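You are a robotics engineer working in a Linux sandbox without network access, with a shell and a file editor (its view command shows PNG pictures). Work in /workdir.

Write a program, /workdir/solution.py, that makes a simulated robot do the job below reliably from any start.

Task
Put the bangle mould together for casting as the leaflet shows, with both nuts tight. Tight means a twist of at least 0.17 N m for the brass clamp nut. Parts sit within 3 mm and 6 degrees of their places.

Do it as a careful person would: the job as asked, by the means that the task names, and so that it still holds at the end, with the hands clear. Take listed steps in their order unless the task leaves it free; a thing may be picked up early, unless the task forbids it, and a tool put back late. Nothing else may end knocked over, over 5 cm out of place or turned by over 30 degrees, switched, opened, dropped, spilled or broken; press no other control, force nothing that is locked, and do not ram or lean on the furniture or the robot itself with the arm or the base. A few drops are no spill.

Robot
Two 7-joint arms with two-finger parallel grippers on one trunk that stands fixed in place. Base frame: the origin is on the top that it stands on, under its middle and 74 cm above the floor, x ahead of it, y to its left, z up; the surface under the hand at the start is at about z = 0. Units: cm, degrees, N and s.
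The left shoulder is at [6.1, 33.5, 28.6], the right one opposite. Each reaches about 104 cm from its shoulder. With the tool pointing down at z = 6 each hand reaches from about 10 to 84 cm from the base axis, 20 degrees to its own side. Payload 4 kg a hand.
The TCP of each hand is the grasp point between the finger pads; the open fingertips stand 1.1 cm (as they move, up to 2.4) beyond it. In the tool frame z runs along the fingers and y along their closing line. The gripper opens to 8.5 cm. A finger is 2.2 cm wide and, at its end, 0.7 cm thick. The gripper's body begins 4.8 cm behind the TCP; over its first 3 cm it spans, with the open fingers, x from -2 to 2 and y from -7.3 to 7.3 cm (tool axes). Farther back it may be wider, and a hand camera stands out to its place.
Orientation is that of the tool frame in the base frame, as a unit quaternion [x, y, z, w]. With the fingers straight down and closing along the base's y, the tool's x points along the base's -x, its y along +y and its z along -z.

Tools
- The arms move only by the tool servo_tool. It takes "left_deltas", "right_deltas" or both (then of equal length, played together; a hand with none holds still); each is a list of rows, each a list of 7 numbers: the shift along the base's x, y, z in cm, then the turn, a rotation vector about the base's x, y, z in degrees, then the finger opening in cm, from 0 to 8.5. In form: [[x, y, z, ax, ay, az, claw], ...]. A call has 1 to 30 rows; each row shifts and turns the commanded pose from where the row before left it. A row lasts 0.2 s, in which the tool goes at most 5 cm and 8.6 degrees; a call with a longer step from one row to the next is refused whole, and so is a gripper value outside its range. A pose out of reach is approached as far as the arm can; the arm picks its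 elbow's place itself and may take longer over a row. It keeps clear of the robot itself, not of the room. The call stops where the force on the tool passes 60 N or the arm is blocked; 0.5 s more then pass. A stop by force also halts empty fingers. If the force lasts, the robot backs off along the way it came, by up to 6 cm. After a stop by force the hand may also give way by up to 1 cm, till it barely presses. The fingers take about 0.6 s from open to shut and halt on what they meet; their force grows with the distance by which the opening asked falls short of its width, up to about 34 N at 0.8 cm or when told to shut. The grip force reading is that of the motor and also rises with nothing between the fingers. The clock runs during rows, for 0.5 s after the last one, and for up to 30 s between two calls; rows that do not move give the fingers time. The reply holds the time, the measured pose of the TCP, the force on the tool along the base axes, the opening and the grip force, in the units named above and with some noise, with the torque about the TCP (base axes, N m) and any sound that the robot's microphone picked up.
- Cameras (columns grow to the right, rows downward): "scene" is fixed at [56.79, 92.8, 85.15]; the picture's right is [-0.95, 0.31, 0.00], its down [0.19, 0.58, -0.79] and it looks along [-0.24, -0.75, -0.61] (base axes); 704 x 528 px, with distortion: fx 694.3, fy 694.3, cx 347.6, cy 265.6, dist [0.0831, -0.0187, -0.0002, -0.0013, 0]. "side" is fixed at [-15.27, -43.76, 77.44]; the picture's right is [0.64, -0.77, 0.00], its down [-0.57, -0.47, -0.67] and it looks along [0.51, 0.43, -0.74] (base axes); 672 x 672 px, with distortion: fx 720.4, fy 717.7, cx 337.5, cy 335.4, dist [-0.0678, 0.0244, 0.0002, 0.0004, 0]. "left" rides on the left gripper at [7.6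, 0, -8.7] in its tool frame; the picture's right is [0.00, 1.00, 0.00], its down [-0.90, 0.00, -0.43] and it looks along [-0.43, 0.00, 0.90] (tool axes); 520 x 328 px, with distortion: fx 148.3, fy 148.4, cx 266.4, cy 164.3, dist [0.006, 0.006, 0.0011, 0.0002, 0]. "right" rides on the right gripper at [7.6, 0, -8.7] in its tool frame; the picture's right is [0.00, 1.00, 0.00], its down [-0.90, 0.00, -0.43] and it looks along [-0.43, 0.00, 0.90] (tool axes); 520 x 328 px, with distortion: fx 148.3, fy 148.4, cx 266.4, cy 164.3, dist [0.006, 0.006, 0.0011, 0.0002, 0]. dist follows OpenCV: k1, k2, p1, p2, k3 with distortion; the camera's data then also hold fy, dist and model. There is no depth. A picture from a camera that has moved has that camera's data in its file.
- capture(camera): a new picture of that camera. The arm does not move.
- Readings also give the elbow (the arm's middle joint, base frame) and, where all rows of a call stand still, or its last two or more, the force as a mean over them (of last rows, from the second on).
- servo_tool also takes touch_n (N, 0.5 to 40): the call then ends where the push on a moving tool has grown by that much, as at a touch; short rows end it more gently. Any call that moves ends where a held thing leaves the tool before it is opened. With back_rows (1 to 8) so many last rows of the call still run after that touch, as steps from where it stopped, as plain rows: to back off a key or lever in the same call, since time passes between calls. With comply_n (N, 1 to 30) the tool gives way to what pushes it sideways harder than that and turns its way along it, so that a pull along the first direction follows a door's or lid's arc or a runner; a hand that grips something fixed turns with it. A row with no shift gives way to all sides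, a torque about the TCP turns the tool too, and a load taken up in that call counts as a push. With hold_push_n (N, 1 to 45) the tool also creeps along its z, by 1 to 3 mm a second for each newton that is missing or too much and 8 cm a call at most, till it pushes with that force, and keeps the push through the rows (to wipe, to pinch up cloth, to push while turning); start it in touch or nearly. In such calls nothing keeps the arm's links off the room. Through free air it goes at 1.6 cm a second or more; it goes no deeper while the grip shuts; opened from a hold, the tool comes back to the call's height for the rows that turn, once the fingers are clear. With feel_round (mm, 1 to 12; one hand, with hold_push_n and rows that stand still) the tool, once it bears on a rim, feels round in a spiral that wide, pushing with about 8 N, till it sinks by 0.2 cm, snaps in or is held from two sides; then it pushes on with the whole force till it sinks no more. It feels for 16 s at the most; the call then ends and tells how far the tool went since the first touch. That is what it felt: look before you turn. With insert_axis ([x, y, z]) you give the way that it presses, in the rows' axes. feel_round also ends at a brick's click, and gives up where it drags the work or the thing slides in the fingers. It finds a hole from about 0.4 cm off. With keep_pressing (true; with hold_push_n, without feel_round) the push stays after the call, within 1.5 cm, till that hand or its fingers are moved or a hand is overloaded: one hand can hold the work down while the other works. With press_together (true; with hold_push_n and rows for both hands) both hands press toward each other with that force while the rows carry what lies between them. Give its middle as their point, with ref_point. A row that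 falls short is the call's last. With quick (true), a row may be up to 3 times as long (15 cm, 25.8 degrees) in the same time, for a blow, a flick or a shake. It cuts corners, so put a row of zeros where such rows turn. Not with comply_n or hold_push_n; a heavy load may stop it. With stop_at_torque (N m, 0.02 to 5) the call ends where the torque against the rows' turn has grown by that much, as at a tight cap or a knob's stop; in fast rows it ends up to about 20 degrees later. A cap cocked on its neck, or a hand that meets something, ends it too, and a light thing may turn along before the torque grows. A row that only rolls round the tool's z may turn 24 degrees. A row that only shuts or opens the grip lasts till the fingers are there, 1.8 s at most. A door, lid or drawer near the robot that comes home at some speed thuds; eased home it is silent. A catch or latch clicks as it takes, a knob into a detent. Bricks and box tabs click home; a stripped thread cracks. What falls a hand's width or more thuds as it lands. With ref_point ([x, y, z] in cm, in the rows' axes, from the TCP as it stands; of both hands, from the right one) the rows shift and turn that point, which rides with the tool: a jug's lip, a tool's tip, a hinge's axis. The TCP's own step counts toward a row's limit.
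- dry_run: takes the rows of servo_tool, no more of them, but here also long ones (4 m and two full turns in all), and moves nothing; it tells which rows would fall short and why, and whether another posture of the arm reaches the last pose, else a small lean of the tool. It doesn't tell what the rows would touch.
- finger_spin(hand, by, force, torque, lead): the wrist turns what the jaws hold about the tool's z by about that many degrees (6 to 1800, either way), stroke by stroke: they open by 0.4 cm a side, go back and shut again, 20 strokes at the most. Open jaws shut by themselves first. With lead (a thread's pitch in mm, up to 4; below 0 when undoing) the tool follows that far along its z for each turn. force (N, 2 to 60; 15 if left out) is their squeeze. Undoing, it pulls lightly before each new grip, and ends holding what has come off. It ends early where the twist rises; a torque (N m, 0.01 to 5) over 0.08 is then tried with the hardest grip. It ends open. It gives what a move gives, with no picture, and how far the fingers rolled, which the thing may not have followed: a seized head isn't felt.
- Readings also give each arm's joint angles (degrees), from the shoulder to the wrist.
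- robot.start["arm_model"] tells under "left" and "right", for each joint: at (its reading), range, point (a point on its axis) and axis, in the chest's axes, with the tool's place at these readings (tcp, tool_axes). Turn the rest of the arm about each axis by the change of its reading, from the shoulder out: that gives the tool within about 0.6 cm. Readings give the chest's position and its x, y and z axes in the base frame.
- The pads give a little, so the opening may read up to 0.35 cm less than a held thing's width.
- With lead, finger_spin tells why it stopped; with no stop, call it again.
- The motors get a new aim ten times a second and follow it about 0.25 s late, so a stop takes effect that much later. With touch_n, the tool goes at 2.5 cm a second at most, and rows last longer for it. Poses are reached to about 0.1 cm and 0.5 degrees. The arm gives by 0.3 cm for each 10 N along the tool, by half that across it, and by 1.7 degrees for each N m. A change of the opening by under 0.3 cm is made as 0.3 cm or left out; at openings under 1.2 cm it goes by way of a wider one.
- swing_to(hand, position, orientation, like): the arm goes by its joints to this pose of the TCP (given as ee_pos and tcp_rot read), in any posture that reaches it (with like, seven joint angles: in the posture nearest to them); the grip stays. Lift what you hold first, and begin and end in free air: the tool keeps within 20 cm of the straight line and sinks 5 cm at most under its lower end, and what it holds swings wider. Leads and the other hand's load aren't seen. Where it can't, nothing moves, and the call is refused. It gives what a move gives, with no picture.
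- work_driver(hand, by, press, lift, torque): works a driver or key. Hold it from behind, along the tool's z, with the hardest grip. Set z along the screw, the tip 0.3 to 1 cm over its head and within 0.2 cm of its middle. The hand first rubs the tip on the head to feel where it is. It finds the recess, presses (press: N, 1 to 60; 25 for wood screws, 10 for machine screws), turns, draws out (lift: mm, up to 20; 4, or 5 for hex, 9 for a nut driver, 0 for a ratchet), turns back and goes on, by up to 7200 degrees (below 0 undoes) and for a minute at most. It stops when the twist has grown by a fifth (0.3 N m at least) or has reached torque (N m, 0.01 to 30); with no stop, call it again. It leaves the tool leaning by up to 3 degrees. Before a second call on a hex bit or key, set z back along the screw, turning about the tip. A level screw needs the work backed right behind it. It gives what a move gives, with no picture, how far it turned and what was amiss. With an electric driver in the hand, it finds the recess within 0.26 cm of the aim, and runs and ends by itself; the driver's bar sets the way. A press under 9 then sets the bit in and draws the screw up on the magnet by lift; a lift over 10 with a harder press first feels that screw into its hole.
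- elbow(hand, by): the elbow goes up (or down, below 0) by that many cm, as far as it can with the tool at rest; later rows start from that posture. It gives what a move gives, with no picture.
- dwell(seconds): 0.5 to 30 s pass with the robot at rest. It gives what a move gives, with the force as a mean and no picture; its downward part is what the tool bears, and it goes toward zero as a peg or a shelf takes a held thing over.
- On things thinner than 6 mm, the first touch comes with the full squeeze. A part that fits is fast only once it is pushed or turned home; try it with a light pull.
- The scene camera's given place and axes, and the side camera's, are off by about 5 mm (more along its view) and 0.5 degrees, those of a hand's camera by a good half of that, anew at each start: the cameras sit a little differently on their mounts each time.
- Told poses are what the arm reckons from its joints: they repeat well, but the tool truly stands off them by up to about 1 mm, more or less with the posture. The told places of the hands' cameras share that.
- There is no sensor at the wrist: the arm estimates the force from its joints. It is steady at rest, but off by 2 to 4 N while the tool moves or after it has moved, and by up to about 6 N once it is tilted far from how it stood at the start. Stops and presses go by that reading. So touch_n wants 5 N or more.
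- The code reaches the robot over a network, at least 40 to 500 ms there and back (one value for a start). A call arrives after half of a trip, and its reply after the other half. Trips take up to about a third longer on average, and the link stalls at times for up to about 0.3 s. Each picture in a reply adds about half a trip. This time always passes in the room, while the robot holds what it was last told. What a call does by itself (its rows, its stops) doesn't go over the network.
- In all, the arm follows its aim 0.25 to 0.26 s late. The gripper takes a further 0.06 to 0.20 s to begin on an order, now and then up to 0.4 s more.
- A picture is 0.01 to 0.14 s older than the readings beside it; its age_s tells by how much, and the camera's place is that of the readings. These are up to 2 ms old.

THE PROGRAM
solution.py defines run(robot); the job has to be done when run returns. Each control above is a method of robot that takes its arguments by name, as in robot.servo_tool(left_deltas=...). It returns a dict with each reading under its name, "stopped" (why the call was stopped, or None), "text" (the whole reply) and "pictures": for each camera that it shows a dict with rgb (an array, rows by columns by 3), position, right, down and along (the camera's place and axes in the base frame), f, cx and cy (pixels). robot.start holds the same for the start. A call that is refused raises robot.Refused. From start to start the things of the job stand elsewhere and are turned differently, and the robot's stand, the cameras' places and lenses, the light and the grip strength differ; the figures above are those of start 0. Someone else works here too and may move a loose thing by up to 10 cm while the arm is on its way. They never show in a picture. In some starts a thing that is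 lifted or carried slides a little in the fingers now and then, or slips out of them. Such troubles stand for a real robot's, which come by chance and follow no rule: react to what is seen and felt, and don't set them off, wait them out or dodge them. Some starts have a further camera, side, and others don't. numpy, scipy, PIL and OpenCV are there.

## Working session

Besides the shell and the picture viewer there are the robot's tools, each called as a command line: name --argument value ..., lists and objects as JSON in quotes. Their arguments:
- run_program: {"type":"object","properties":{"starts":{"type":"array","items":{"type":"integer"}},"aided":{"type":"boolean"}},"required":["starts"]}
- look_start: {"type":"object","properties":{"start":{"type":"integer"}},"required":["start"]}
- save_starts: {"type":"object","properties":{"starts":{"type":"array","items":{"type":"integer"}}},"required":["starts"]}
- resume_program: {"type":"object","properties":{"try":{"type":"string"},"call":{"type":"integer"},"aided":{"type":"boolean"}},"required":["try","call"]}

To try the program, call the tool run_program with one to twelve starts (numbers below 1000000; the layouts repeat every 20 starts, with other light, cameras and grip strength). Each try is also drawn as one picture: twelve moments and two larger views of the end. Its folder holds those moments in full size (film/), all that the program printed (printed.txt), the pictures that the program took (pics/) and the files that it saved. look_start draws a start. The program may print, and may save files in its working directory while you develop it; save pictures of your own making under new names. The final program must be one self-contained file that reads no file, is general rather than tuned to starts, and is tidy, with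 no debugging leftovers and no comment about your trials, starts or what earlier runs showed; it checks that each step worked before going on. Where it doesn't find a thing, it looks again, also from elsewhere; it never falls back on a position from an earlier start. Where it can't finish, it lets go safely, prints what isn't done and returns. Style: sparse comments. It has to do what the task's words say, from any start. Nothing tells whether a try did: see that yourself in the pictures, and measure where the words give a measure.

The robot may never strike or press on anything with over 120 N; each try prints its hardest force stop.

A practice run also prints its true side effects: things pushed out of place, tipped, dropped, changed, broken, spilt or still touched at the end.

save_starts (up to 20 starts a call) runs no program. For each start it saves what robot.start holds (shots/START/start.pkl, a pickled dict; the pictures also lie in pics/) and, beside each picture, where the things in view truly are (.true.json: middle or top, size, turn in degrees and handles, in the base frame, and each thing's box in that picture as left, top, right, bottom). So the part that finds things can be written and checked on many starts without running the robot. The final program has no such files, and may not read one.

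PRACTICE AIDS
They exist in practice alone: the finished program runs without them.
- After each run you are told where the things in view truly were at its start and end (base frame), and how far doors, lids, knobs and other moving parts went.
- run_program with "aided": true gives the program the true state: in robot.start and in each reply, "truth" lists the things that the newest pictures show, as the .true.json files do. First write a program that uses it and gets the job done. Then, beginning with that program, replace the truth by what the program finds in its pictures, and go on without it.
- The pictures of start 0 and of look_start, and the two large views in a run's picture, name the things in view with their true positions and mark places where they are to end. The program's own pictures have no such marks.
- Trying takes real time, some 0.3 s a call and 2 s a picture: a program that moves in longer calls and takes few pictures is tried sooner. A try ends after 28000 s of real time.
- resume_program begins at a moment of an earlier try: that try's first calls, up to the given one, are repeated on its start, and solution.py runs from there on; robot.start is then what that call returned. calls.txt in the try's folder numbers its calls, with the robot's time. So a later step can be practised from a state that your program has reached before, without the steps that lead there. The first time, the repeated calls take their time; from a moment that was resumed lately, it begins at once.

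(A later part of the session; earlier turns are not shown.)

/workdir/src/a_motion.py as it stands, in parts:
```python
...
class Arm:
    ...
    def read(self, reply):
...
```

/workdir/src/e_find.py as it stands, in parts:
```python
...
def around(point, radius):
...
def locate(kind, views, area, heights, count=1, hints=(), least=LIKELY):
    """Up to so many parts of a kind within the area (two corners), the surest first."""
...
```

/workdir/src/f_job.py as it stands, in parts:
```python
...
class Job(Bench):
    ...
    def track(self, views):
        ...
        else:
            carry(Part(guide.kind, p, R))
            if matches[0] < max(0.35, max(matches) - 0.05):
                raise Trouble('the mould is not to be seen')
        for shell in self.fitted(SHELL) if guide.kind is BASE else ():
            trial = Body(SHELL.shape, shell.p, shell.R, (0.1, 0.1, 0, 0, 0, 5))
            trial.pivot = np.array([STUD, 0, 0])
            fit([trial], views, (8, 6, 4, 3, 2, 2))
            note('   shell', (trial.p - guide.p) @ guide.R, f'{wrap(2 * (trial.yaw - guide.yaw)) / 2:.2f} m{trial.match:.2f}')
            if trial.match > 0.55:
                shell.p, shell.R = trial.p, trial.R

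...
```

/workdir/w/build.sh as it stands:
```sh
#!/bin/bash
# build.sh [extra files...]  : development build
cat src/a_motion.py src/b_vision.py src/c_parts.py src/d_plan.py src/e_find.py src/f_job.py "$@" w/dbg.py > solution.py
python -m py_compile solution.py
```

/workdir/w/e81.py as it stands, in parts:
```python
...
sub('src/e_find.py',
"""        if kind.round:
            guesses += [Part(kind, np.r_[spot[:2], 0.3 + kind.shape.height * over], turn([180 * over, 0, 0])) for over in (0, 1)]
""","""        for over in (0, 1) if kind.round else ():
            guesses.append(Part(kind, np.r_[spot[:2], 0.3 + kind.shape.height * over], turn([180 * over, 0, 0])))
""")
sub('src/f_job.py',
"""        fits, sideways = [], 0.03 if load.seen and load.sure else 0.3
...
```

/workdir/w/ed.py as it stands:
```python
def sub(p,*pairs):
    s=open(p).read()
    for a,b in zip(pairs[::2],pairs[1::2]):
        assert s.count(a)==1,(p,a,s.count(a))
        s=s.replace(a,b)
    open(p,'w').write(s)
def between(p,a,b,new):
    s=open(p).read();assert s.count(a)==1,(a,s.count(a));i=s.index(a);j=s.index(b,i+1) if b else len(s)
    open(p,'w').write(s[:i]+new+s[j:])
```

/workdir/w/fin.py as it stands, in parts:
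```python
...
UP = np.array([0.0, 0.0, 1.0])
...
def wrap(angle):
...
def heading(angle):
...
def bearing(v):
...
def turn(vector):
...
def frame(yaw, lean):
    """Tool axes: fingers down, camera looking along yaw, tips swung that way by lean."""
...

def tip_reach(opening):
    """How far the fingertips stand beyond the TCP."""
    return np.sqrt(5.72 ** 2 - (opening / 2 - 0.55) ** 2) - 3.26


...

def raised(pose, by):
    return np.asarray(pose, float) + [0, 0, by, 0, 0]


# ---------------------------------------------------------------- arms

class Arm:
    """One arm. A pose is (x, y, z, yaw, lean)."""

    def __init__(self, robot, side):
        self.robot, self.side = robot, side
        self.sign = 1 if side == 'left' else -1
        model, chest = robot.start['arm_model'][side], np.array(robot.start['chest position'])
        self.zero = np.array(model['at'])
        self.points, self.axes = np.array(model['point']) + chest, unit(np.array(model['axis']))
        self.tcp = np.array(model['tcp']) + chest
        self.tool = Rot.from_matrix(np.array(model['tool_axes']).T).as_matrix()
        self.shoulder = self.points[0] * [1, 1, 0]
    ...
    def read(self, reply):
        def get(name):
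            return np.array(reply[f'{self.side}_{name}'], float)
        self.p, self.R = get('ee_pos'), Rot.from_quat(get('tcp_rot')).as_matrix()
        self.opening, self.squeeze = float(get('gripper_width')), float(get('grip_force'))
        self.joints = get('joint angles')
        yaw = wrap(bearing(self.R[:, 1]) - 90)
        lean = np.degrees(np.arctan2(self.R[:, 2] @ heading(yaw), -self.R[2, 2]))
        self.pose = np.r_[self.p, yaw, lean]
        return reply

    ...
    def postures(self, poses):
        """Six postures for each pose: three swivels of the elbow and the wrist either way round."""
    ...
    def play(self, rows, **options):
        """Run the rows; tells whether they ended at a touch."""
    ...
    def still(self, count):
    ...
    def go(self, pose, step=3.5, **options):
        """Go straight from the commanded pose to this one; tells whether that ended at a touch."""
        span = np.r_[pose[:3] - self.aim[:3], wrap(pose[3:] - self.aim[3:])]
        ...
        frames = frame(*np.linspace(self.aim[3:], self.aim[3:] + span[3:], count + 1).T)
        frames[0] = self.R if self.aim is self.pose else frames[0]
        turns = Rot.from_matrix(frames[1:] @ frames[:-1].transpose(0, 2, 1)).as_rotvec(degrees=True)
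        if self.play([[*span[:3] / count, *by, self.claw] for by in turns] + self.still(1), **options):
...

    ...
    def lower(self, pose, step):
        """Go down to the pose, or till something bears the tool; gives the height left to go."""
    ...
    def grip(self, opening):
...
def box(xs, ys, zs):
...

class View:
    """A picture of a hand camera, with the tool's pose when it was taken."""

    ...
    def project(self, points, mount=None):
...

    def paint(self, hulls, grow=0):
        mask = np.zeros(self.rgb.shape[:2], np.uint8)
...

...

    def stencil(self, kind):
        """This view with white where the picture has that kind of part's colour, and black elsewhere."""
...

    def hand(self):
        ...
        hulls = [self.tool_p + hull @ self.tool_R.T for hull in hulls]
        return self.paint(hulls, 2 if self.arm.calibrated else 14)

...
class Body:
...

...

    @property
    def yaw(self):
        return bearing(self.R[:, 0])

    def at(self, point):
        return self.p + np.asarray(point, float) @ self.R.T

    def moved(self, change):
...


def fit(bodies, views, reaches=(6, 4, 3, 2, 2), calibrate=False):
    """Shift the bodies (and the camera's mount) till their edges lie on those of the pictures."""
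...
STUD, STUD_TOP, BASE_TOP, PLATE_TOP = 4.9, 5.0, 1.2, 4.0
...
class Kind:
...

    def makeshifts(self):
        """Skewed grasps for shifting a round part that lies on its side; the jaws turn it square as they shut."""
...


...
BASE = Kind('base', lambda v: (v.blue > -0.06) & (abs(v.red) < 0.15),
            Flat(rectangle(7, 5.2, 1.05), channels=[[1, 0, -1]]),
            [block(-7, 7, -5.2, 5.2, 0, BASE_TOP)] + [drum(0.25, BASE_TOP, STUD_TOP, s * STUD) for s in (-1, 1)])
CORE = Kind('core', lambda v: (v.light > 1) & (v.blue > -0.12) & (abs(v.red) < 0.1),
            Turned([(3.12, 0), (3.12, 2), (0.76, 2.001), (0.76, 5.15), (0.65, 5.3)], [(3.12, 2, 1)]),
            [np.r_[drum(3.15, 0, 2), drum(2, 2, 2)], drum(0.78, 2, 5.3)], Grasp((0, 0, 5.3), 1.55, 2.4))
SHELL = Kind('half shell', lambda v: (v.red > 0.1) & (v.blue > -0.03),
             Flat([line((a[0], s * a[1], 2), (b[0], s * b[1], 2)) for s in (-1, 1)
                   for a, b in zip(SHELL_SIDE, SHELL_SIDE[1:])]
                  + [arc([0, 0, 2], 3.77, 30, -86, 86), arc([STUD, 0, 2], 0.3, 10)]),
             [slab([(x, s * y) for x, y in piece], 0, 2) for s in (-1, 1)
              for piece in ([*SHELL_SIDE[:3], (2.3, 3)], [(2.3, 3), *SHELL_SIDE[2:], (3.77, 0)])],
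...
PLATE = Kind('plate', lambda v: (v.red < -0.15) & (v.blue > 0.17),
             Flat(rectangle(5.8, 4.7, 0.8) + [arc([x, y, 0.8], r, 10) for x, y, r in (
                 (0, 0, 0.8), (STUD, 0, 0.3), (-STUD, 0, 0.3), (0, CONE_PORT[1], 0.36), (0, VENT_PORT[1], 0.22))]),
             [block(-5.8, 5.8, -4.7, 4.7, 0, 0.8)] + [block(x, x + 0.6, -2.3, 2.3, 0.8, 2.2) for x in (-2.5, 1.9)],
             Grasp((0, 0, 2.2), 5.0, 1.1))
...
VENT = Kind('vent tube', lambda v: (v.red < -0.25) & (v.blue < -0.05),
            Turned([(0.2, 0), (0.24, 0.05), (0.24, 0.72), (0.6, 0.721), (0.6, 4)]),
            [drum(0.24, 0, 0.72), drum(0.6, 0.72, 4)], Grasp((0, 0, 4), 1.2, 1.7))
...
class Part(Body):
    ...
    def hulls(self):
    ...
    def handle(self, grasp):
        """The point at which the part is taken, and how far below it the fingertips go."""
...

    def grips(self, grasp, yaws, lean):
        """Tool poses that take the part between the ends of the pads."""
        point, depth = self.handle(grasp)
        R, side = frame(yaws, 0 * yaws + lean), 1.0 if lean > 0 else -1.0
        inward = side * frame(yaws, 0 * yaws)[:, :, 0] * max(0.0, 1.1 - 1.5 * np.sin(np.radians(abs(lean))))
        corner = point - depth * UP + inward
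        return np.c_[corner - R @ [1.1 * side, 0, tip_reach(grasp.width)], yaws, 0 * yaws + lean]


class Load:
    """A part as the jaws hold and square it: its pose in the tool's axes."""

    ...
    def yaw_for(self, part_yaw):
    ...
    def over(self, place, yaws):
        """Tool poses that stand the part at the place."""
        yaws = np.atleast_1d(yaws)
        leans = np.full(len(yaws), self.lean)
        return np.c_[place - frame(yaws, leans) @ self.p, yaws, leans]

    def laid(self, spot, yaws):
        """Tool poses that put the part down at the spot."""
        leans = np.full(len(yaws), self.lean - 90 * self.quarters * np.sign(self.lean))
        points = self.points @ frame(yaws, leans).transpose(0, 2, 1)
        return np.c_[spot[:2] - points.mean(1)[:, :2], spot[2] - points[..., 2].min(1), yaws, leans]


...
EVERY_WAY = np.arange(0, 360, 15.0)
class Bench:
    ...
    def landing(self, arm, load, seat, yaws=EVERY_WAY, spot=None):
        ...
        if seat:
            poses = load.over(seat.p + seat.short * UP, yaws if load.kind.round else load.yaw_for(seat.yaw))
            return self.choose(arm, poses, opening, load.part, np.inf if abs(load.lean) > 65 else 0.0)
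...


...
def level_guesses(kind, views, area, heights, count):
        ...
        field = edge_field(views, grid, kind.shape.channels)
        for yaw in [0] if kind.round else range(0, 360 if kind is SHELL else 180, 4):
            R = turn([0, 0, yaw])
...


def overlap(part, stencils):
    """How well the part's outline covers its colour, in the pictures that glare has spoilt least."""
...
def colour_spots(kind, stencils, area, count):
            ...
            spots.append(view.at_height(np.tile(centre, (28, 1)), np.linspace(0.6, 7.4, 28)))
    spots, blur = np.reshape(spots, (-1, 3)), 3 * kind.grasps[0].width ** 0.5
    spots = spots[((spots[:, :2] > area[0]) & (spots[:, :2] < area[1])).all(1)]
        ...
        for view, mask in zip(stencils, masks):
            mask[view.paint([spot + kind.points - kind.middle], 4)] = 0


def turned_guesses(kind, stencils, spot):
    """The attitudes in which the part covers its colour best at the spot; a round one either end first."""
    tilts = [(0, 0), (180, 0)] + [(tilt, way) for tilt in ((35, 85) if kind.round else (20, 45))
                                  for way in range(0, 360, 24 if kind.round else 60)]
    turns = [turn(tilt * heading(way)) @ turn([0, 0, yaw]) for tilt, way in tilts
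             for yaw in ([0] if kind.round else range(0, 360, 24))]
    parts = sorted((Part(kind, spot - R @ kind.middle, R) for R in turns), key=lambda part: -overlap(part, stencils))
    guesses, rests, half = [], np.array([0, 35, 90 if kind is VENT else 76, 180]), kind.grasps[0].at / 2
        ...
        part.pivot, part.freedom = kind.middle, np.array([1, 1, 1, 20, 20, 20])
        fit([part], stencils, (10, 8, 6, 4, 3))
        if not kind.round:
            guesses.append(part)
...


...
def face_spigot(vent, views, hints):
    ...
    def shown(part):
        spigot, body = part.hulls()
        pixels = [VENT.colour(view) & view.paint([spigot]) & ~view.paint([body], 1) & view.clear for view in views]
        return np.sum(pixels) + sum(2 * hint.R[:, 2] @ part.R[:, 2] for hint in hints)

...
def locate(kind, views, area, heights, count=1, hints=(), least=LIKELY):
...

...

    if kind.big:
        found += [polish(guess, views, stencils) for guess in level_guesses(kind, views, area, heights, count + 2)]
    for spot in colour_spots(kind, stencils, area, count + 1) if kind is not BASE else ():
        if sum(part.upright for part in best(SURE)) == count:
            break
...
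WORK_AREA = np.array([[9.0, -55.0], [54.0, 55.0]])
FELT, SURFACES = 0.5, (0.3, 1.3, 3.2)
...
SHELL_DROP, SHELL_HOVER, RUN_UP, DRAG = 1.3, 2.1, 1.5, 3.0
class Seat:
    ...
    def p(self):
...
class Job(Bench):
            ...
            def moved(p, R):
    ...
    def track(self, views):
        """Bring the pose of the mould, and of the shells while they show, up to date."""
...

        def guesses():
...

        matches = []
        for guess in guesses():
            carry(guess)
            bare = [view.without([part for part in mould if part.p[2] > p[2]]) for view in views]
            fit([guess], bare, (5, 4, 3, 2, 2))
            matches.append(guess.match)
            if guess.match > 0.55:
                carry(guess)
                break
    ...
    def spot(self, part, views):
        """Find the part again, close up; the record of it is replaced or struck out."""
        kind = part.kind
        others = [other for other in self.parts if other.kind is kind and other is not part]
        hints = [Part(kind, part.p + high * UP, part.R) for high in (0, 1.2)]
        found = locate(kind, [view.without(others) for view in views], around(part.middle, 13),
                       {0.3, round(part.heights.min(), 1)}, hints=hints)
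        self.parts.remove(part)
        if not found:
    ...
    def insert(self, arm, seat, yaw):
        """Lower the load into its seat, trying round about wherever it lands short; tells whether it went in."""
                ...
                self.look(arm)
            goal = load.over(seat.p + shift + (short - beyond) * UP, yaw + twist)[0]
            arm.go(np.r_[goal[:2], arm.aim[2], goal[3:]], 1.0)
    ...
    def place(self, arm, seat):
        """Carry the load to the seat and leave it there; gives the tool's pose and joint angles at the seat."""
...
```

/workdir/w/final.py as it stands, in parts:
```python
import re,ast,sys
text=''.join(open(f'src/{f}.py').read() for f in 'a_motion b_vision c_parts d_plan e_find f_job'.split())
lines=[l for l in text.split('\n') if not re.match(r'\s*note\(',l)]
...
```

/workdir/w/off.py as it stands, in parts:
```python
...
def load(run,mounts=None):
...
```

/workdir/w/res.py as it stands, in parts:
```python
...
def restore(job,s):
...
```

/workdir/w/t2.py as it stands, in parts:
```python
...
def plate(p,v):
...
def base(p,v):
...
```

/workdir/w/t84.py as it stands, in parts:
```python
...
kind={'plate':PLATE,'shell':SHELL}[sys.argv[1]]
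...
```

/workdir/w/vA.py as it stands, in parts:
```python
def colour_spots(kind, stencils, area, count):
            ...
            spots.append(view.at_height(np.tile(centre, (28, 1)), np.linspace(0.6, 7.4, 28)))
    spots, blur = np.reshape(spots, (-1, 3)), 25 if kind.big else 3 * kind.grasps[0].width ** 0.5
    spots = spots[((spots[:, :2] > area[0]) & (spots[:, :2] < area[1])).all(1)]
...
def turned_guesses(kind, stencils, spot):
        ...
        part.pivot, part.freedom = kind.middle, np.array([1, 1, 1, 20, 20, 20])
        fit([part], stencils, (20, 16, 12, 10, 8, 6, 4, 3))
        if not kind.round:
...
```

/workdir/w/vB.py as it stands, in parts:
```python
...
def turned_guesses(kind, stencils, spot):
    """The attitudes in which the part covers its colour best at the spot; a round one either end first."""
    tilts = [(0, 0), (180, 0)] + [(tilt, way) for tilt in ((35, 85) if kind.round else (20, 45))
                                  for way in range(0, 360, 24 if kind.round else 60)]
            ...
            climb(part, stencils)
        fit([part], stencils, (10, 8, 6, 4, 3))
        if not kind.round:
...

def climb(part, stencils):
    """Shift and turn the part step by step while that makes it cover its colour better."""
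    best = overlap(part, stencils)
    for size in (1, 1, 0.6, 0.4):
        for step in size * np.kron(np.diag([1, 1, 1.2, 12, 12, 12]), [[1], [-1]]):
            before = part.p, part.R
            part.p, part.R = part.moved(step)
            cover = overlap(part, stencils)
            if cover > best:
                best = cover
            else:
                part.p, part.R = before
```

```bash
cd /workdir && python - <<'EOF'
B=open('w/vB.py').read()
B=B.replace("""    tilts = [(0, 0), (180, 0)] + [""","""    tilts = [(0, 0), (180 * kind.round, 0)][:1 + kind.round] + [""")
open('w/vB.py','w').write(B)
open('w/vC.py','w').write(B.replace("(10, 8, 6, 4, 3)","(20, 16, 12, 10, 8, 6, 4, 3)").replace("for size in (1, 1, 0.6, 0.4)","for size in (1.5, 1, 1, 0.7, 0.5, 0.3)"))
EOF
(for k in plate shell; do python w/t84.py $k 24 w/vB.py; done > w/o1.txt & for k in plate shell; do python w/t84.py $k 24 w/vC.py; done > w/o2.txt; wait); cat w/o1.txt; echo; cat w/o2.txt
```

```text
Still running in the background as job /tmp/bash_jobs.1000/41d73c72b739 (pid 13256).
```

```bash
cd /workdir && cat w/o1.txt; echo; cat w/o2.txt; grep -n "frame(\|np\.r_\[\|np\.c_\[\|, 0\]\|pose\[4\]\|grip\[4\]" src/a_motion.py src/d_plan.py src/f_job.py | cut -c1-170; grep -n "frame(" src/b_vision.py src/c_parts.py src/e_find.py | cut -c1-170
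```

```text
3 c [30.607  8.752  5.068] t20
10 c [27.924  8.833  5.027] t33
17 c [30.865  7.86   7.038] t37 [30.937  8.314  7.462] t36 r0.43
{'s': np.int64(24), 'c': np.int64(21)} of 24 5.7 s each
4 s [19.998  6.218  3.759] t13 [20.155  6.368  4.365] t7 r0.41
5 c [30.648  7.066  4.099] t27
{'s': np.int64(23), 'c': np.int64(23)} of 24 9.3 s each

3 c [30.607  8.752  5.068] t20
10 c [27.924  8.833  5.027] t33
17 c [30.865  7.86   7.038] t37 [30.937  8.314  7.462] t36 r0.43
{'s': np.int64(24), 'c': np.int64(21)} of 24 6.5 s each
3 s [ 27.257 -16.902   3.418] t20 [ 27.142 -16.867   2.665] t15 r0.47
21 s [24.803 11.475  2.797] t30 [25.059 11.589  2.136] t24 r0.54
{'s': np.int64(22), 'c': np.int64(24)} of 24 10.2 s each
src/a_motion.py:44:def frame(yaw, lean):
src/a_motion.py:67:    return np.asarray(pose, float) + [0, 0, by, 0, 0]
src/a_motion.py:83:        self.shoulder = self.points[0] * [1, 1, 0]
src/a_motion.py:97:        self.pose = np.r_[self.p, yaw, lean]
src/a_motion.py:114:        wanted = frame(poses[:, 3], poses[:, 4])
src/a_motion.py:115:        error = np.c_[poses[:, :3] - p, 30 * Rot.from_matrix(wanted @ R.transpose(0, 2, 1)).as_rotvec()]
src/a_motion.py:117:        step = np.degrees(J @ np.linalg.solve(J.transpose(0, 2, 1) @ J + np.eye(6), error[..., None]))[..., 0]
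src/a_motion.py:127:        miss = abs(p - poses[:, :3]).max(1) + 30 * abs(R - frame(poses[:, 3], poses[:, 4])).max((1, 2))
src/a_motion.py:133:        toward = bearing((poses[:, :3] - 31 * frame(poses[:, 3], poses[:, 4])[:, :, 2] - self.shoulder).T)
src/a_motion.py:134:        joints = np.tile([[0.0, 20, swivel, 115, 0, 45, 0] for swivel in (0, 25, -25)], (len(poses) // 3, 1))
src/a_motion.py:135:        joints[:, 0], joints[:, 6] = -self.sign * toward, 180 - self.sign * (poses[:, 3] - toward)
src/a_motion.py:150:        orientation = Rot.from_matrix(frame(pose[3], pose[4])).as_quat().tolist()
src/a_motion.py:173:        span = np.r_[pose[:3] - self.aim[:3], wrap(pose[3:] - self.aim[3:])]
src/a_motion.py:175:        frames = frame(*np.linspace(self.aim[3:], self.aim[3:] + span[3:], count + 1).T)
src/a_motion.py:198:        self.aim = np.r_[self.aim[:3], yaw, self.aim[4]]
src/d_plan.py:15:        self.leaflet, self.sides = np.array([[38.0, -60, 0], [38.0, 60, 0]]), [46.0, 46.0]
src/d_plan.py:21:        pose = np.array([[28, 34 * arm.sign, 25, 180, 0]], float)
src/d_plan.py:37:        return np.concatenate([np.c_[points, np.full(len(points), radius)] for points, radius in groups])
src/d_plan.py:43:        corners = np.concatenate([box(b[:, 0], (b[1, 1], -b[1, 1]), b[:, 2]) for b in boxes])
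src/d_plan.py:45:            boxes = np.r_[boxes, [[load.min(0), [load[:, 0].max(), abs(load[:, 1]).max(), load[:, 2].max()]]]]
src/d_plan.py:48:        thick = np.r_[np.zeros(len(corners)), np.full(body.shape[1] - len(corners), 5.0)]
src/d_plan.py:52:        beside = np.r_[self.links(idle, parked[None])[0], [pose[:3] + 4 * UP, pose[:3] + 10 * UP]]
src/d_plan.py:69:            alike = (abs((frame(*poses[:, 3:].T) * frame(*pose[3:])).sum(1))[:, 1:] > [0.9, 0.97]).all(1)
src/d_plan.py:90:        points = np.r_[box((-1.1, 1.1), (0,), (2.5,)), arm.load.points if arm.load else np.zeros((0, 3))]
src/d_plan.py:118:        poses = np.array([[28, y * arm.sign, 22, yaw, 0] for y in (5, 22) for yaw in range(0, 360, 60)], float)
src/d_plan.py:170:                    cost += self.landing(arm, Load(part, grasp, grip[:3], frame(*grip[3:])), seat)[0]
src/f_job.py:32:        anchor = np.array([STUD * (part.kind is SHELL), 0, 0])
src/f_job.py:83:        doubt, axes = 0.04 if kind.big or load.missed else 0.35, frame(arm.pose[3], 0)
src/f_job.py:87:            body.p, body.R = body.moved(np.array([0, 0, slid, 0, swung, 0]))
src/f_job.py:94:        swing = Rot.from_matrix(arm.R.T @ body.R @ R.T).as_rotvec(degrees=True) * [0, 1, 0]
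src/f_job.py:110:        lowest = self.lowest(arm, pose[None, :3], frame(*pose[3:])[None])
src/f_job.py:112:        poses = np.array([hover + np.r_[9 * heading(pose[3] + way), by, 0]
src/f_job.py:130:                pose = np.array([x, y * arm.sign, z, 180 + aside * arm.sign, 0], float)
src/f_job.py:142:        part = min(parts, key=lambda part: np.linalg.norm(part.middle - [30, 18 * arm.sign, 0]))
src/f_job.py:146:            pose = np.r_[spot, bearing(out) + way, 0]
src/f_job.py:176:                yield Part(guide.kind, guess.p, guess.R @ turn([0, 0, 180 * (guess.R[:, 0] @ R[:, 0] < 0)]))
src/f_job.py:183:            note('   track', guide.kind.name, guess.p - p, f'{guess.yaw - bearing(R[:, 0]):.2f} m{guess.match:.2f} s{guess.seen:.2f}')
src/f_job.py:194:            trial.pivot = np.array([STUD, 0, 0])
src/f_job.py:263:        arm.go(np.r_[grip[:2], arm.aim[2], grip[3:]], 2.0)
src/f_job.py:310:                load.follow(pose[:3], frame(*pose[3:]))
src/f_job.py:325:        arm.go(np.r_[pose[:2], arm.aim[2:]], 2.0)
src/f_job.py:327:            arm.go(arm.aim + np.r_[by, 0, 0], 0.15)
src/f_job.py:328:        arm.go(raised(arm.aim - np.r_[0.3 * by, 0, 0], 6), 1.0)
src/f_job.py:343:        poses = np.c_[top - np.outer(backs, way) - tip_reach(0) * frame(yaws, leans)[:, :, 2], yaws, leans]
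src/f_job.py:348:            pose = raised(pose + np.r_[seen.middle - part.middle, 0, 0], -0.8)
src/f_job.py:349:            able = np.isfinite(strain(arm.reach(pose + np.outer(np.linspace(0, DRAG, 6), np.r_[way, 0, 0]), joints)))
src/f_job.py:377:        poses = np.concatenate([load.over((seat.p + way) * [1, 1, 0] + PLATE_TOP * UP, yaw) for way in (aside, -aside)])
src/f_job.py:392:        arm.go(load.over(seat.p * [1, 1, 0] + (seat.entry + 0.8) * UP, yaw)[0], 1.0)
src/f_job.py:399:            arm.go(np.r_[goal[:2], arm.aim[2], goal[3:]], 1.0)
src/f_job.py:414:            arm.go(np.r_[arm.aim[:2], arm.p[2] + 0.3, arm.aim[3:]], 1.0)
src/f_job.py:424:            attitude = yaw + twist, load.lean - dip * np.sign(load.R[1, 0])
src/f_job.py:425:            hole = frame(*attitude) @ (load.p + load.R @ [STUD, 0, 0.4])
src/f_job.py:426:            arm.go(np.r_[stud + (high + 0.4) * UP - hole, attitude], 0.2)
src/f_job.py:443:            if np.linalg.norm(seat.p - expected) < 1 and abs(load.lean - pose[4]) < 5 and self.insert(arm, seat, yaw):
src/f_job.py:467:                load = Load(part, grasp, grip[:3], frame(*grip[3:]))
src/f_job.py:515:        grip = part.grips(grasp, np.array([grip[3] + askew]), grip[4])[0]
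src/f_job.py:547:            poses.append(np.r_[corner - frame(*attitude) @ [-1.1 * ahead, 0, tip_reach(0)], attitude])
src/f_job.py:552:            pose = pose + np.r_[base.p - centre, 0, 0]
src/f_job.py:553:            self.stroke(arm, pose, (RUN_UP + 0.08 + abs(pose[4]) / 200) * heading(way), False)
src/f_job.py:574:        arm.go(np.r_[nut.p[:2], arm.aim[2:]], 2.0)
src/f_job.py:576:        if arm.lower(np.r_[arm.aim[:2], seated + max(0.0, high), arm.aim[3:]], 0.4):
src/f_job.py:581:            arm.go(np.r_[arm.aim[:2], seated + max(0.0, high), arm.aim[3:]])
src/f_job.py:596:        fits = [Body(NUT.shape, np.r_[nut.p[:2], PLATE_TOP + high], np.eye(3), (0.5, 0.5, 0.7, 0, 0, 0))
src/f_job.py:610:        poses = np.array([[*plate.p[:2], 11, yaw, 0] for yaw in EVERY_WAY])
src/c_parts.py:116:        R, side = frame(yaws, 0 * yaws + lean), 1.0 if lean > 0 else -1.0
src/c_parts.py:117:        inward = side * frame(yaws, 0 * yaws)[:, :, 0] * max(0.0, 1.1 - 1.5 * np.sin(np.radians(abs(lean))))
src/c_parts.py:160:        return np.c_[place - frame(yaws, leans) @ self.p, yaws, leans]
src/c_parts.py:165:        points = self.points @ frame(yaws, leans).transpose(0, 2, 1)
```

```bash
cd /workdir && rm -rf w/src_044 && cp -r src w/src_044 && cat > w/e85.py <<'EOF'
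import sys;sys.path.insert(0,'w')
from ed import *
A,B,C,D,E,F=(f'src/{f}.py' for f in 'a_motion b_vision c_parts d_plan e_find f_job'.split())
between(A,'def frame(','def tip_reach','''def frame(yaw, lean=0.0, roll=0.0):
    """Tool axes: fingers down, camera looking along yaw, closing line tilted by roll, tips swung ahead by lean."""
    angles = np.stack(np.broadcast_arrays(yaw, roll, lean), -1) * [1, 1, -1]
    return Rot.from_euler('ZXY', angles, degrees=True).as_matrix() * [-1, 1, -1]


def pose_at(place, yaw, lean=0.0, roll=0.0):
    """A tool pose (x, y, z, yaw, lean, roll), or rows of them."""
    angles = np.stack(np.broadcast_arrays(yaw, lean, roll), -1)
    return np.concatenate(np.broadcast_arrays(np.asarray(place, float), angles), -1)


def offset(pose, by):
    return pose + pose_at(by, 0)


def raised(pose, by):
    return offset(pose, by * UP)


''')
sub(A,'''def raised(pose, by):
    return np.asarray(pose, float) + [0, 0, by, 0, 0]


''','',
'''    """One arm. A pose is (x, y, z, yaw, lean)."""

''','''    """One arm: its readings, its kinematics and its moves."""

''',
'''        yaw = wrap(bearing(self.R[:, 1]) - 90)
        lean = np.degrees(np.arctan2(self.R[:, 2] @ heading(yaw), -self.R[2, 2]))
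        self.pose = np.r_[self.p, yaw, lean]
''','''        yaw, roll, back = Rot.from_matrix(self.R * [-1, 1, -1]).as_euler('ZXY', degrees=True)
        self.pose = pose_at(self.p, yaw, -back, roll)
''',
"wanted = frame(poses[:, 3], poses[:, 4])","wanted = frame(*poses[:, 3:].T)",
"abs(R - frame(poses[:, 3], poses[:, 4]))","abs(R - frame(*poses[:, 3:].T))",
"31 * frame(poses[:, 3], poses[:, 4])","31 * frame(*poses[:, 3:].T)",
"frame(pose[3], pose[4])","frame(*pose[3:])",
"""        frames[0] = self.R if self.aim is self.pose else frames[0]
""","",
"self.aim = np.r_[self.aim[:3], yaw, self.aim[4]]","self.aim = np.r_[self.aim[:3], yaw, self.aim[4:]]")
between(C,'    def grips(','class Load','''    def grips(self, grasp, yaws, lean):
        """Tool poses that take the part between the ends of the pads; the hand rolls to suit a tilted plate."""
        point, depth = self.handle(grasp)
        rolls = np.degrees(np.arctan2(frame(yaws)[:, :, 1] @ -self.R[:, 2], self.R[2, 2])) * (self.kind is PLATE)
        side = 1.0 if lean > 0 else -1.0
        corner = point + frame(yaws, 0, rolls) @ [side * max(0.0, 1.1 - 1.5 * np.sin(np.radians(abs(lean)))), 0, depth]
        return pose_at(corner - frame(yaws, lean, rolls) @ [1.1 * side, 0, tip_reach(grasp.width)], yaws, lean, rolls)


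''')
sub(C,'''        """Tool poses that stand the part at the place."""
        yaws = np.atleast_1d(yaws)
        leans = np.full(len(yaws), self.lean)
        return np.c_[place - frame(yaws, leans) @ self.p, yaws, leans]
''','''        """The tool pose, or rows of them, that stands the part at the place."""
        return pose_at(place - frame(yaws, self.lean) @ self.p, yaws, self.lean)
''',
'''        leans = np.full(len(yaws), self.lean - 90 * self.quarters * np.sign(self.lean))
        points = self.points @ frame(yaws, leans).transpose(0, 2, 1)
        return np.c_[spot[:2] - points.mean(1)[:, :2], spot[2] - points[..., 2].min(1), yaws, leans]
''','''        lean = self.lean - 90 * self.quarters * np.sign(self.lean)
        points = self.points @ frame(yaws, lean).transpose(0, 2, 1)
        return pose_at(spot - np.c_[points.mean(1)[:, :2], points[..., 2].min(1)], yaws, lean)
''')
sub(D,'''        pose = np.array([[28, 34 * arm.sign, 25, 180, 0]], float)
        return pose[0], arm.postures(pose)[0]
''','''        pose = pose_at([28, 34 * arm.sign, 25], 180)
        return pose, arm.postures(pose[None])[0]
''',
"box((-1.1, 1.1), (0,), (2.5,))","box((-1.1, 1.1), (-5, 5), (2.5,))",
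"np.array([[28, y * arm.sign, 22, yaw, 0] for y in (5, 22) for yaw in range(0, 360, 60)], float)",
"np.concatenate([pose_at([28, y * arm.sign, 22], EVERY_WAY[::4]) for y in (5, 22)])",
"yaws if load.kind.round else load.yaw_for(seat.yaw))","yaws if load.kind.round else [load.yaw_for(seat.yaw)])")
sub(F,"frame(arm.pose[3], 0)","frame(arm.pose[3], 0, arm.pose[5])",
"hover + np.r_[9 * heading(pose[3] + way), by, 0]","hover + pose_at(9 * heading(pose[3] + way), by)",
"np.array([x, y * arm.sign, z, 180 + aside * arm.sign, 0], float)","pose_at([x, y * arm.sign, z], 180 + aside * arm.sign)",
"np.r_[spot, bearing(out) + way, 0]","pose_at(spot, bearing(out) + way)",
'''        kind = part.kind
        arm.claw = grasp.opening
        arm.go(np.r_[grip[:2], arm.aim[2], grip[3:]], 2.0)
        arm.play(arm.still(2))
        left = arm.lower(raised(grip, 1.0), 0.5)
''','''        kind, back = part.kind, -frame(grip[3], 0, grip[5])[:, 2]
        arm.claw = grasp.opening
        arm.go(offset(grip, (arm.aim[2] - grip[2]) * back), 2.0)
        arm.play(arm.still(2))
        left = arm.lower(offset(grip, back), 0.5)
''',
"arm.aim + np.r_[by, 0, 0], 0.15","offset(arm.aim, by), 0.15",
"raised(arm.aim - np.r_[0.3 * by, 0, 0], 6)","offset(arm.aim, 6 * UP - 0.3 * by)",
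"np.c_[top - np.outer(backs, way) - tip_reach(0) * frame(yaws, leans)[:, :, 2], yaws, leans]","pose_at(top - np.outer(backs, way) - tip_reach(0) * frame(yaws, leans)[:, :, 2], yaws, leans)",
"raised(pose + np.r_[seen.middle - part.middle, 0, 0], -0.8)","offset(pose, seen.middle - part.middle - 0.8 * UP)",
"pose + np.outer(np.linspace(0, DRAG, 6), np.r_[way, 0, 0])","offset(pose, np.outer(np.linspace(0, DRAG, 6), way))",
"np.concatenate([load.over((seat.p + way) * [1, 1, 0] + PLATE_TOP * UP, yaw) for way in (aside, -aside)])","load.over((seat.p + [aside, -aside]) * [1, 1, 0] + PLATE_TOP * UP, yaw)",
"(seat.entry + 0.8) * UP, yaw)[0], 1.0)","(seat.entry + 0.8) * UP, yaw), 1.0)",
"* UP, yaw + twist)[0]","* UP, yaw + twist)",
"np.r_[stud + (high + 0.4) * UP - hole, attitude]","pose_at(stud + (high + 0.4) * UP - hole, *attitude)",
"np.r_[corner - frame(*attitude) @ [-1.1 * ahead, 0, tip_reach(0)], attitude]","pose_at(corner - frame(*attitude) @ [-1.1 * ahead, 0, tip_reach(0)], *attitude)",
"pose + np.r_[base.p - centre, 0, 0]","offset(pose, base.p - centre)",
"np.array([[*plate.p[:2], 11, yaw, 0] for yaw in EVERY_WAY])","pose_at([*plate.p[:2], 11], EVERY_WAY)",
'''        matches = []
        for guess in guesses():
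''','''        matches = []
        if guide.kind is BASE:
            views = [view.stencil(PLATE).hiding(view) for view in views]
        for guess in guesses():
''')
sub(F,'''        if guide.kind is BASE:
            views = [view.stencil(PLATE).hiding(view) for view in views]
''','''        if guide.kind is BASE:
            views = [view.less(view.stencil(PLATE).mask) for view in views]
''',
"            if guess.match > 0.55:\n","            if guess.match > (0.7 if guide.kind is BASE and len(matches) > 1 else 0.55):\n")
between(B,'    def paint(','    def stencil(','''    def paint(self, hulls):
        mask = np.zeros(self.rgb.shape[:2], np.uint8)
        for hull in hulls:
            pixels = np.round(self.project(hull) * 8).astype(np.int32)
            cv2.fillConvexPoly(mask, cv2.convexHull(pixels), 1, shift=3)
        return mask > 0

    def less(self, mask):
        view = copy.copy(self)
        view.clear = self.clear & ~grown(mask, 2)
        return view

    def without(self, parts):
        """This view, less what the parts cover."""
        return self.less(self.paint([hull for part in parts for hull in part.hulls()]))

''')
sub(B,'''class View:
''','''def grown(mask, by):
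    return cv2.dilate(np.uint8(mask), cv2.getStructuringElement(cv2.MORPH_ELLIPSE, (2 * by + 1,) * 2)) > 0


class View:
''',"return self.paint(hulls, 2 if self.arm.calibrated else 14)","return grown(self.paint(hulls), 2 if self.arm.calibrated else 14)")
sub(E,"view.paint([spot + kind.points - kind.middle], 4)","grown(view.paint([spot + kind.points - kind.middle]), 4)",
"~view.paint([body], 1)","~grown(view.paint([body]), 1)",
"3 * kind.grasps[0].width ** 0.5","25 if kind.big else 3 * kind.grasps[0].width ** 0.5",
'''def turned_guesses(''','''def climb(part, stencils):
    """Shift and turn the part step by step, wherever that makes it cover its colour better."""
    best = overlap(part, stencils)
    for size, step, sign in itertools.product((1, 1, 0.6, 0.4), np.diag([1, 1, 1.2, 12, 12, 12]), (1, -1)):
        trial = Part(part.kind, *part.moved(size * sign * step))
        cover = overlap(trial, stencils)
        if cover > best:
            best, part.p, part.R = cover, trial.p, trial.R


def turned_guesses(''',
'''    tilts = [(0, 0), (180, 0)] + [(tilt, way) for tilt in ((35, 85) if kind.round else (20, 45))
                                  for way in range(0, 360, 24 if kind.round else 60)]
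    turns = [turn(tilt * heading(way)) @ turn([0, 0, yaw]) for tilt, way in tilts
             for yaw in ([0] if kind.round else range(0, 360, 24))]
''','''    if kind.round:
        tilts, yaws = [(0, 0), (180, 0), *itertools.product((35, 85), range(0, 360, 24))], [0]
    else:
        tilts, yaws = [(0, 0), *itertools.product((20, 45), range(0, 360, 60))], range(0, kind.period, 20)
    turns = [turn(tilt * heading(way)) @ turn([0, 0, yaw]) for tilt, way in tilts for yaw in yaws]
''',
'''        fit([part], stencils, (10, 8, 6, 4, 3))
''','''        if kind.big:
            climb(part, stencils)
        fit([part], stencils, (10, 8, 6, 4, 3))
''',
"range(0, 360 if kind is SHELL else 180, 4)","range(0, kind.period, 4)")
sub(C,'''    def makeshifts(self):''','''    @property
    def period(self):
        """After how many degrees the outline repeats."""
        return 360 if self is SHELL else 180

    def makeshifts(self):''')
EOF
python w/e85.py && python w/final.py w/fin.py && grep -n "paint(" src/*.py | cut -c1-140 && python w/t20.py > w/o1.txt; sed 's/src\//w\/src_044\//' w/off.py > w/off44.py; sed 's/off.py/off44.py/' w/t20.py > w/t20_44.py; python w/t20_44.py > w/o2.txt; diff w/o1.txt w/o2.txt; wc -l w/o1.txt
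```

```text
1706 lines; longest [(122, 988), (120, 487), (120, 441), (119, 1507), (119, 1382), (119, 1171), (119, 585), (118, 1488), (118, 586), (118, 366), (118, 143), (117, 1602), (117, 935), (116, 1339)]
unused def run
unused arg outline eye
src/b_vision.py:31:        palm = self.paint([self.tool_p + box((-2, 2), (-3, 3), (-8, -5.5)) @ self.tool_R.T])
src/b_vision.py:56:    def paint(self, hulls):
src/b_vision.py:70:        return self.less(self.paint([hull for part in parts for hull in part.hulls()]))
src/b_vision.py:89:        return grown(self.paint(hulls), 2 if self.arm.calibrated else 14)
src/e_find.py:60:        shape = view.paint(part.hulls())
src/e_find.py:87:            mask[grown(view.paint([spot + kind.points - kind.middle]), 4)] = 0
src/e_find.py:161:        pixels = [VENT.colour(view) & view.paint([spigot]) & ~grown(view.paint([body]), 1) & view.clear for view in views]
21 w/o1.txt
```

```bash
cd /workdir && python - <<'EOF'
import sys;sys.path.insert(0,'w')
from ed import *
sub('src/e_find.py','''        pixels = [VENT.colour(view) & view.paint([spigot]) & ~grown(view.paint([body]), 1) & view.clear for view in views]
''','''        pixels = [VENT.colour(view) & view.clear & view.paint([spigot]) & ~grown(view.paint([body]), 1)
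                  for view in views]
''')
EOF
cat w/restore.py; (python w/grab.py 044_start132 213 > w/o3.txt 2>&1 &) ; cat > w/t86.py <<'EOF'
exec(open('w/off.py').read())
arms,V,log=load('044_start132')
job=Job(types.SimpleNamespace(start=log[0][2]))
for name,ks in (('s1',[217,219,221,224,226,228]),('close',[230,232,234]),('s2',[237,239,241,244,246,248]),('s3',[251,253,255,257,259,261]),('c2',[263,265,267])):
    views=[V[k] for k in ks];print(name)
    locate(PLATE,views,WORK_AREA if name[0]=='s' else around(np.array([29,8.4,0]),13),SURFACES)
    b=Part(BASE,[23.87,8.8,0],turn([0,0,175]));job.parts=[b,Part(CORE,b.at([0,0,1.2]),b.R),Part(SHELL,b.at([0,0,1.2]),b.R),Part(SHELL,b.at([0,0,1.2]),b.R@turn([0,0,180]))]
    for p in job.parts: p.fitted=True
    try: job.track(views)
    except Trouble as e: print(e)
EOF
python w/t86.py | cut -c1-200
```

```text
def restore(job,s):
    KN={k.name:k for k in [BASE]+STEPS}
    for n,p,R,f,sh,t in s['parts']:
        q=Part(KN[n],p,R);q.fitted,q.shifted,q.tight=f,sh,t;job.parts.append(q)
    for a,d in zip(job.arms,s['arms']):
        d=dict(d);L=d.pop('load');vars(a).update(d)
        if L: a.load=Load.__new__(Load);vars(a.load).update(L);a.load.part=job.parts[L['i']];a.load.kind=a.load.part.kind;a.load.grasp=a.load.kind.grasps[0]
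    job.leaflet,job.sides,job.vacated=s['leaflet'],s['sides'],s['vacated'];return job
s1
   locate plate [29.217  8.303  4.302] t32 y-4.9 r0.78 m0.81 c0.96; [29.136  8.404  2.437] t0 y173.2 r0.44 m0.44 c0.78;
   ports [0.74  0.705 0.    0.699 0.    0.   ] [0.519 0.488 0.    0.425 0.    0.   ] [ True  True False  True False False]
   track base [0.021 0.095 0.   ] 0.12 m0.92 s0.11
   shell [ 0.07  -0.096  1.2  ] 1.13 m0.88
   shell [0.016 0.019 1.2  ] 1.49 m0.50
close
   locate plate [28.479  9.48   5.547] t21 y84.6 r0.35 m0.35 c0.83; [28.484  9.48   5.544] t21 y84.5 r0.35 m0.35 c0.83;
   track base [-0.007 -0.006  0.   ] 0.00 m0.90 s0.18
   shell [ 0.052 -0.177  1.2  ] 1.17 m0.80
   shell [-0.003 -0.63   1.2  ] -5.16 m0.50
s2
   locate plate [29.145  8.274  4.361] t32 y-3.6 r0.78 m0.81 c0.94; [28.524  8.089  4.913] t10 y87.2 r0.45 m0.45 c0.77;
   ports [0.532 0.625 0.78  0.548 0.646 0.738] [0.764 0.833 0.94  0.762 0.82  0.899] [ True  True  True  True  True False]
   track base [-0.062 -0.164  0.   ] -0.23 m0.70 s0.18
   shell [ 0.031 -0.29   1.2  ] 1.46 m0.90
   shell [-0.05  -0.137  1.2  ] -0.11 m0.74
s3
   locate plate [29.173  8.299  4.334] t32 y-3.4 r0.81 m0.84 c0.94; [29.173  8.299  4.334] t32 y-3.4 r0.81 m0.84 c0.94;
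   ports [0.418 0.48  0.537 0.419 0.336 0.336] [0.716 0.799 0.787 0.687 0.661 0.691] [ True  True  True  True  True  True]
   track base [ 0.005 -0.011  0.   ] 0.04 m0.71 s0.13
   shell [ 0.027 -0.156  1.2  ] 1.44 m0.84
   shell [-0.024 -0.002  1.2  ] 0.89 m0.64
c2
   locate plate [29.241  8.268  4.37 ] t32 y-4.5 r0.72 m0.74 c0.96; [29.239  8.276  4.369] t32 y-4.2 r0.71 m0.74 c0.96;
   ports [0.339 0.443 0.428] [0.651 0.677 0.646] [ True  True  True]
   track base [ 0.007 -0.031  0.   ] -0.07 m0.88 s0.17
   shell [ 0.035 -0.181  1.2  ] 1.34 m0.76
   shell [ 0.059 -0.915  1.2  ] -8.27 m0.49
```

```bash
cd /workdir && python - <<'EOF'
import sys;sys.path.insert(0,'w')
from ed import *
sub('src/f_job.py',"m{trial.match:.2f}')\n            if trial.match > 0.55:","m{trial.match:.2f} s{trial.seen:.2f}')\n            if trial.match > 0.55 and trial.seen > 0.2:")
sub('w/restore.py',"vars(a).update(d)\n","vars(a).update(d);pad=lambda x:np.r_[x,np.zeros(6-len(x))];a.aim,a.pose=pad(a.aim),pad(a.pose)\n        if L: L=dict(L,home=(pad(L['home'][0]),L['home'][1]))\n")
EOF
python w/t86.py | grep shell; cat w/o3.txt; pgrep -f grab.py; ls -la w/res.py; tail -c 900 w/res.py
```

```text
   shell [ 0.07  -0.096  1.2  ] 1.13 m0.88 s0.51
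   shell [0.016 0.019 1.2  ] 1.49 m0.50 s0.05
   shell [ 0.052 -0.177  1.2  ] 1.17 m0.80 s0.62
   shell [-0.003 -0.63   1.2  ] -5.16 m0.50 s0.10
   shell [ 0.031 -0.29   1.2  ] 1.46 m0.90 s0.81
   shell [-0.05  -0.137  1.2  ] -0.11 m0.74 s0.15
   shell [ 0.027 -0.156  1.2  ] 1.44 m0.84 s0.85
   shell [-0.024 -0.002  1.2  ] 0.89 m0.64 s0.15
   shell [ 0.035 -0.181  1.2  ] 1.34 m0.76 s0.72
   shell [ 0.059 -0.915  1.2  ] -8.27 m0.49 s0.18
stopped 214 Done('end')
-rw-r--r-- 1 agent agent 11523 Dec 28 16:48 w/res.py
sAhZRof4eUUpQoSwFLBYWUaIeJQyjXo3A9Chc5QNejcD0KVyFAj8L1KFwPL0Bp5usyHtFXwE2C+x9ymc6/lHSUYmqFAQAAaHpofUsAhZRof4eUUpQoSwFLBYWUaIeJQyiamZmZmRk5QOxRuB6FayFAAAAAAAAAL0BOo00NMNFXwAtrBXfTutC/lHSUYmqMAQAATnVldS4='))
def restore(job,s):
    KN={k.name:k for k in [BASE]+STEPS}
    for n,p,R,f,sh,t in s['parts']:
        q=Part(KN[n],p,R);q.fitted,q.shifted,q.tight=f,sh,t;job.parts.append(q)
    for a,d in zip(job.arms,s['arms']):
        d=dict(d);L=d.pop('load');vars(a).update(d)
        if L: a.load=Load.__new__(Load);vars(a.load).update(L);a.load.part=job.parts[L['i']];a.load.kind=a.load.part.kind;a.load.grasp=a.load.kind.grasps[0]
    job.leaflet,job.sides,job.vacated=s['leaflet'],s['sides'],s['vacated'];return job

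_init = Job.__init__
def _new(self, robot):
    robot.start = {**_S['start'], **robot.start}; _init(self, robot); restore(self, _S)
Job.__init__ = _new
Job.begin = lambda self: None
```

```bash
cd /workdir && python - <<'EOF'
s=open('w/res.py').read();i=s.index('def restore');j=s.index('\n_init = ')
open('w/res.py','w').write(s[:i]+open('w/restore.py').read()+s[j:])
EOF
grep -a "^  #21[1-5] " runs/044_start132/debug.txt | cut -c1-150; w/build.sh w/res.py && echo built
```

```text
  #211 396.5 servo_tool r  [25.1, 8.71, 11.5] F [0.7, 0.1, 1.5] T [-0.07, 0.11, -0.11] w 4.05 0.1 J [64, 33, -2, 100, 2, 46, 18] stopped in row 4 (rig
  #212 398.3 servo_tool r  [25.09, 8.67, 15.54] F [-0.9, -0.4, 1.0] T [0.16, -0.15, -0.03] w 4.05 0.0 J [63, 29, -3, 98, 2, 53, 18]
  #213 399.9 servo_tool r  [25.09, 8.67, 15.53] F [-1.0, -0.5, 1.0] T [0.15, -0.13, -0.06] w 0.0 26.1 J [63, 29, -3, 97, 2, 53, 18]
  #214 401.8 servo_tool r  [25.09, 8.68, 15.53] F [-1.0, -0.5, 1.0] T [0.16, -0.17, -0.04] w 7.21 0.0 J [63, 29, -3, 97, 2, 53, 18]
  #215 405.6 swing_to r {'position': [28.0, -34.0, 25.0]} [28.0, -34.03, 24.98] F [-0.8, 0.1, 0.8] T [0.08, -0.14, -0.01] w 7.21 0.1 J [-1, -8, 2, 125
built
```

resume_program --try "044_start132" --call 213

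```text
start 132: the program ran to its end; ended at 1309 s after 320 calls; force stops 0; side effects: none; picture: runs/045_start132/film.png
truly, at the start (base frame, cm): mould base plate middle [23.9, 8.8, 2.5], turned 175.0 degrees; mould core middle [18.6, 34.8, 3.2], turned 153.0 degrees; pink half shell middle [29.5, 33.9, 1.5], turned -84.0 degrees; pink half shell middle [30.6, 23.6, 1.5], turned 96.0 degrees; blue mould plate middle [29.8, -15.0, 1.6], turned -90.0 degrees; orange pouring cone middle [17.0, -29.9, 2.1], turned 106.0 degrees; green vent tube middle [27.9, -24.9, 2.5], turned -38.0 degrees; brass clamp nut middle [24.6, -6.3, 1.8], turned 95.0 degrees; brass clamp nut middle [28.7, -29.5, 1.3], turned -40.0 degrees; leaflet middle [51.0, -0.3, 13.3], turned -92.0 degrees; black felt tray middle [25.8, -15.0, 0.9], turned -90.0 degrees; grey felt tray middle [26.0, 28.3, 0.6], turned -84.0 degrees
truly, at the end (base frame, cm): mould base plate middle [23.9, 8.7, 2.5], turned 175.0 degrees; mould core middle [23.9, 8.7, 3.9], turned 77.0 degrees; pink half shell middle [21.0, 9.1, 2.2], turned 176.0 degrees; pink half shell middle [26.7, 8.5, 2.2], turned -4.0 degrees; blue mould plate middle [23.9, 8.7, 4.3], turned -6.0 degrees; orange pouring cone middle [24.2, 12.1, 5.3], turned 47.0 degrees; green vent tube middle [23.6, 5.3, 5.2], turned -9.0 degrees; brass clamp nut middle [28.8, 8.3, 5.3], turned -13.0 degrees; brass clamp nut middle [19.0, 9.2, 5.3], turned -37.0 degrees; grey felt tray middle [26.0, 28.3, 0.6], turned -84.0 degrees; black felt tray middle [25.8, -15.0, 0.9], turned -90.0 degrees; leaflet middle [51.0, -0.3, 13.3], turned -92.0 degrees
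The mould is put together and both nuts are tight.
```

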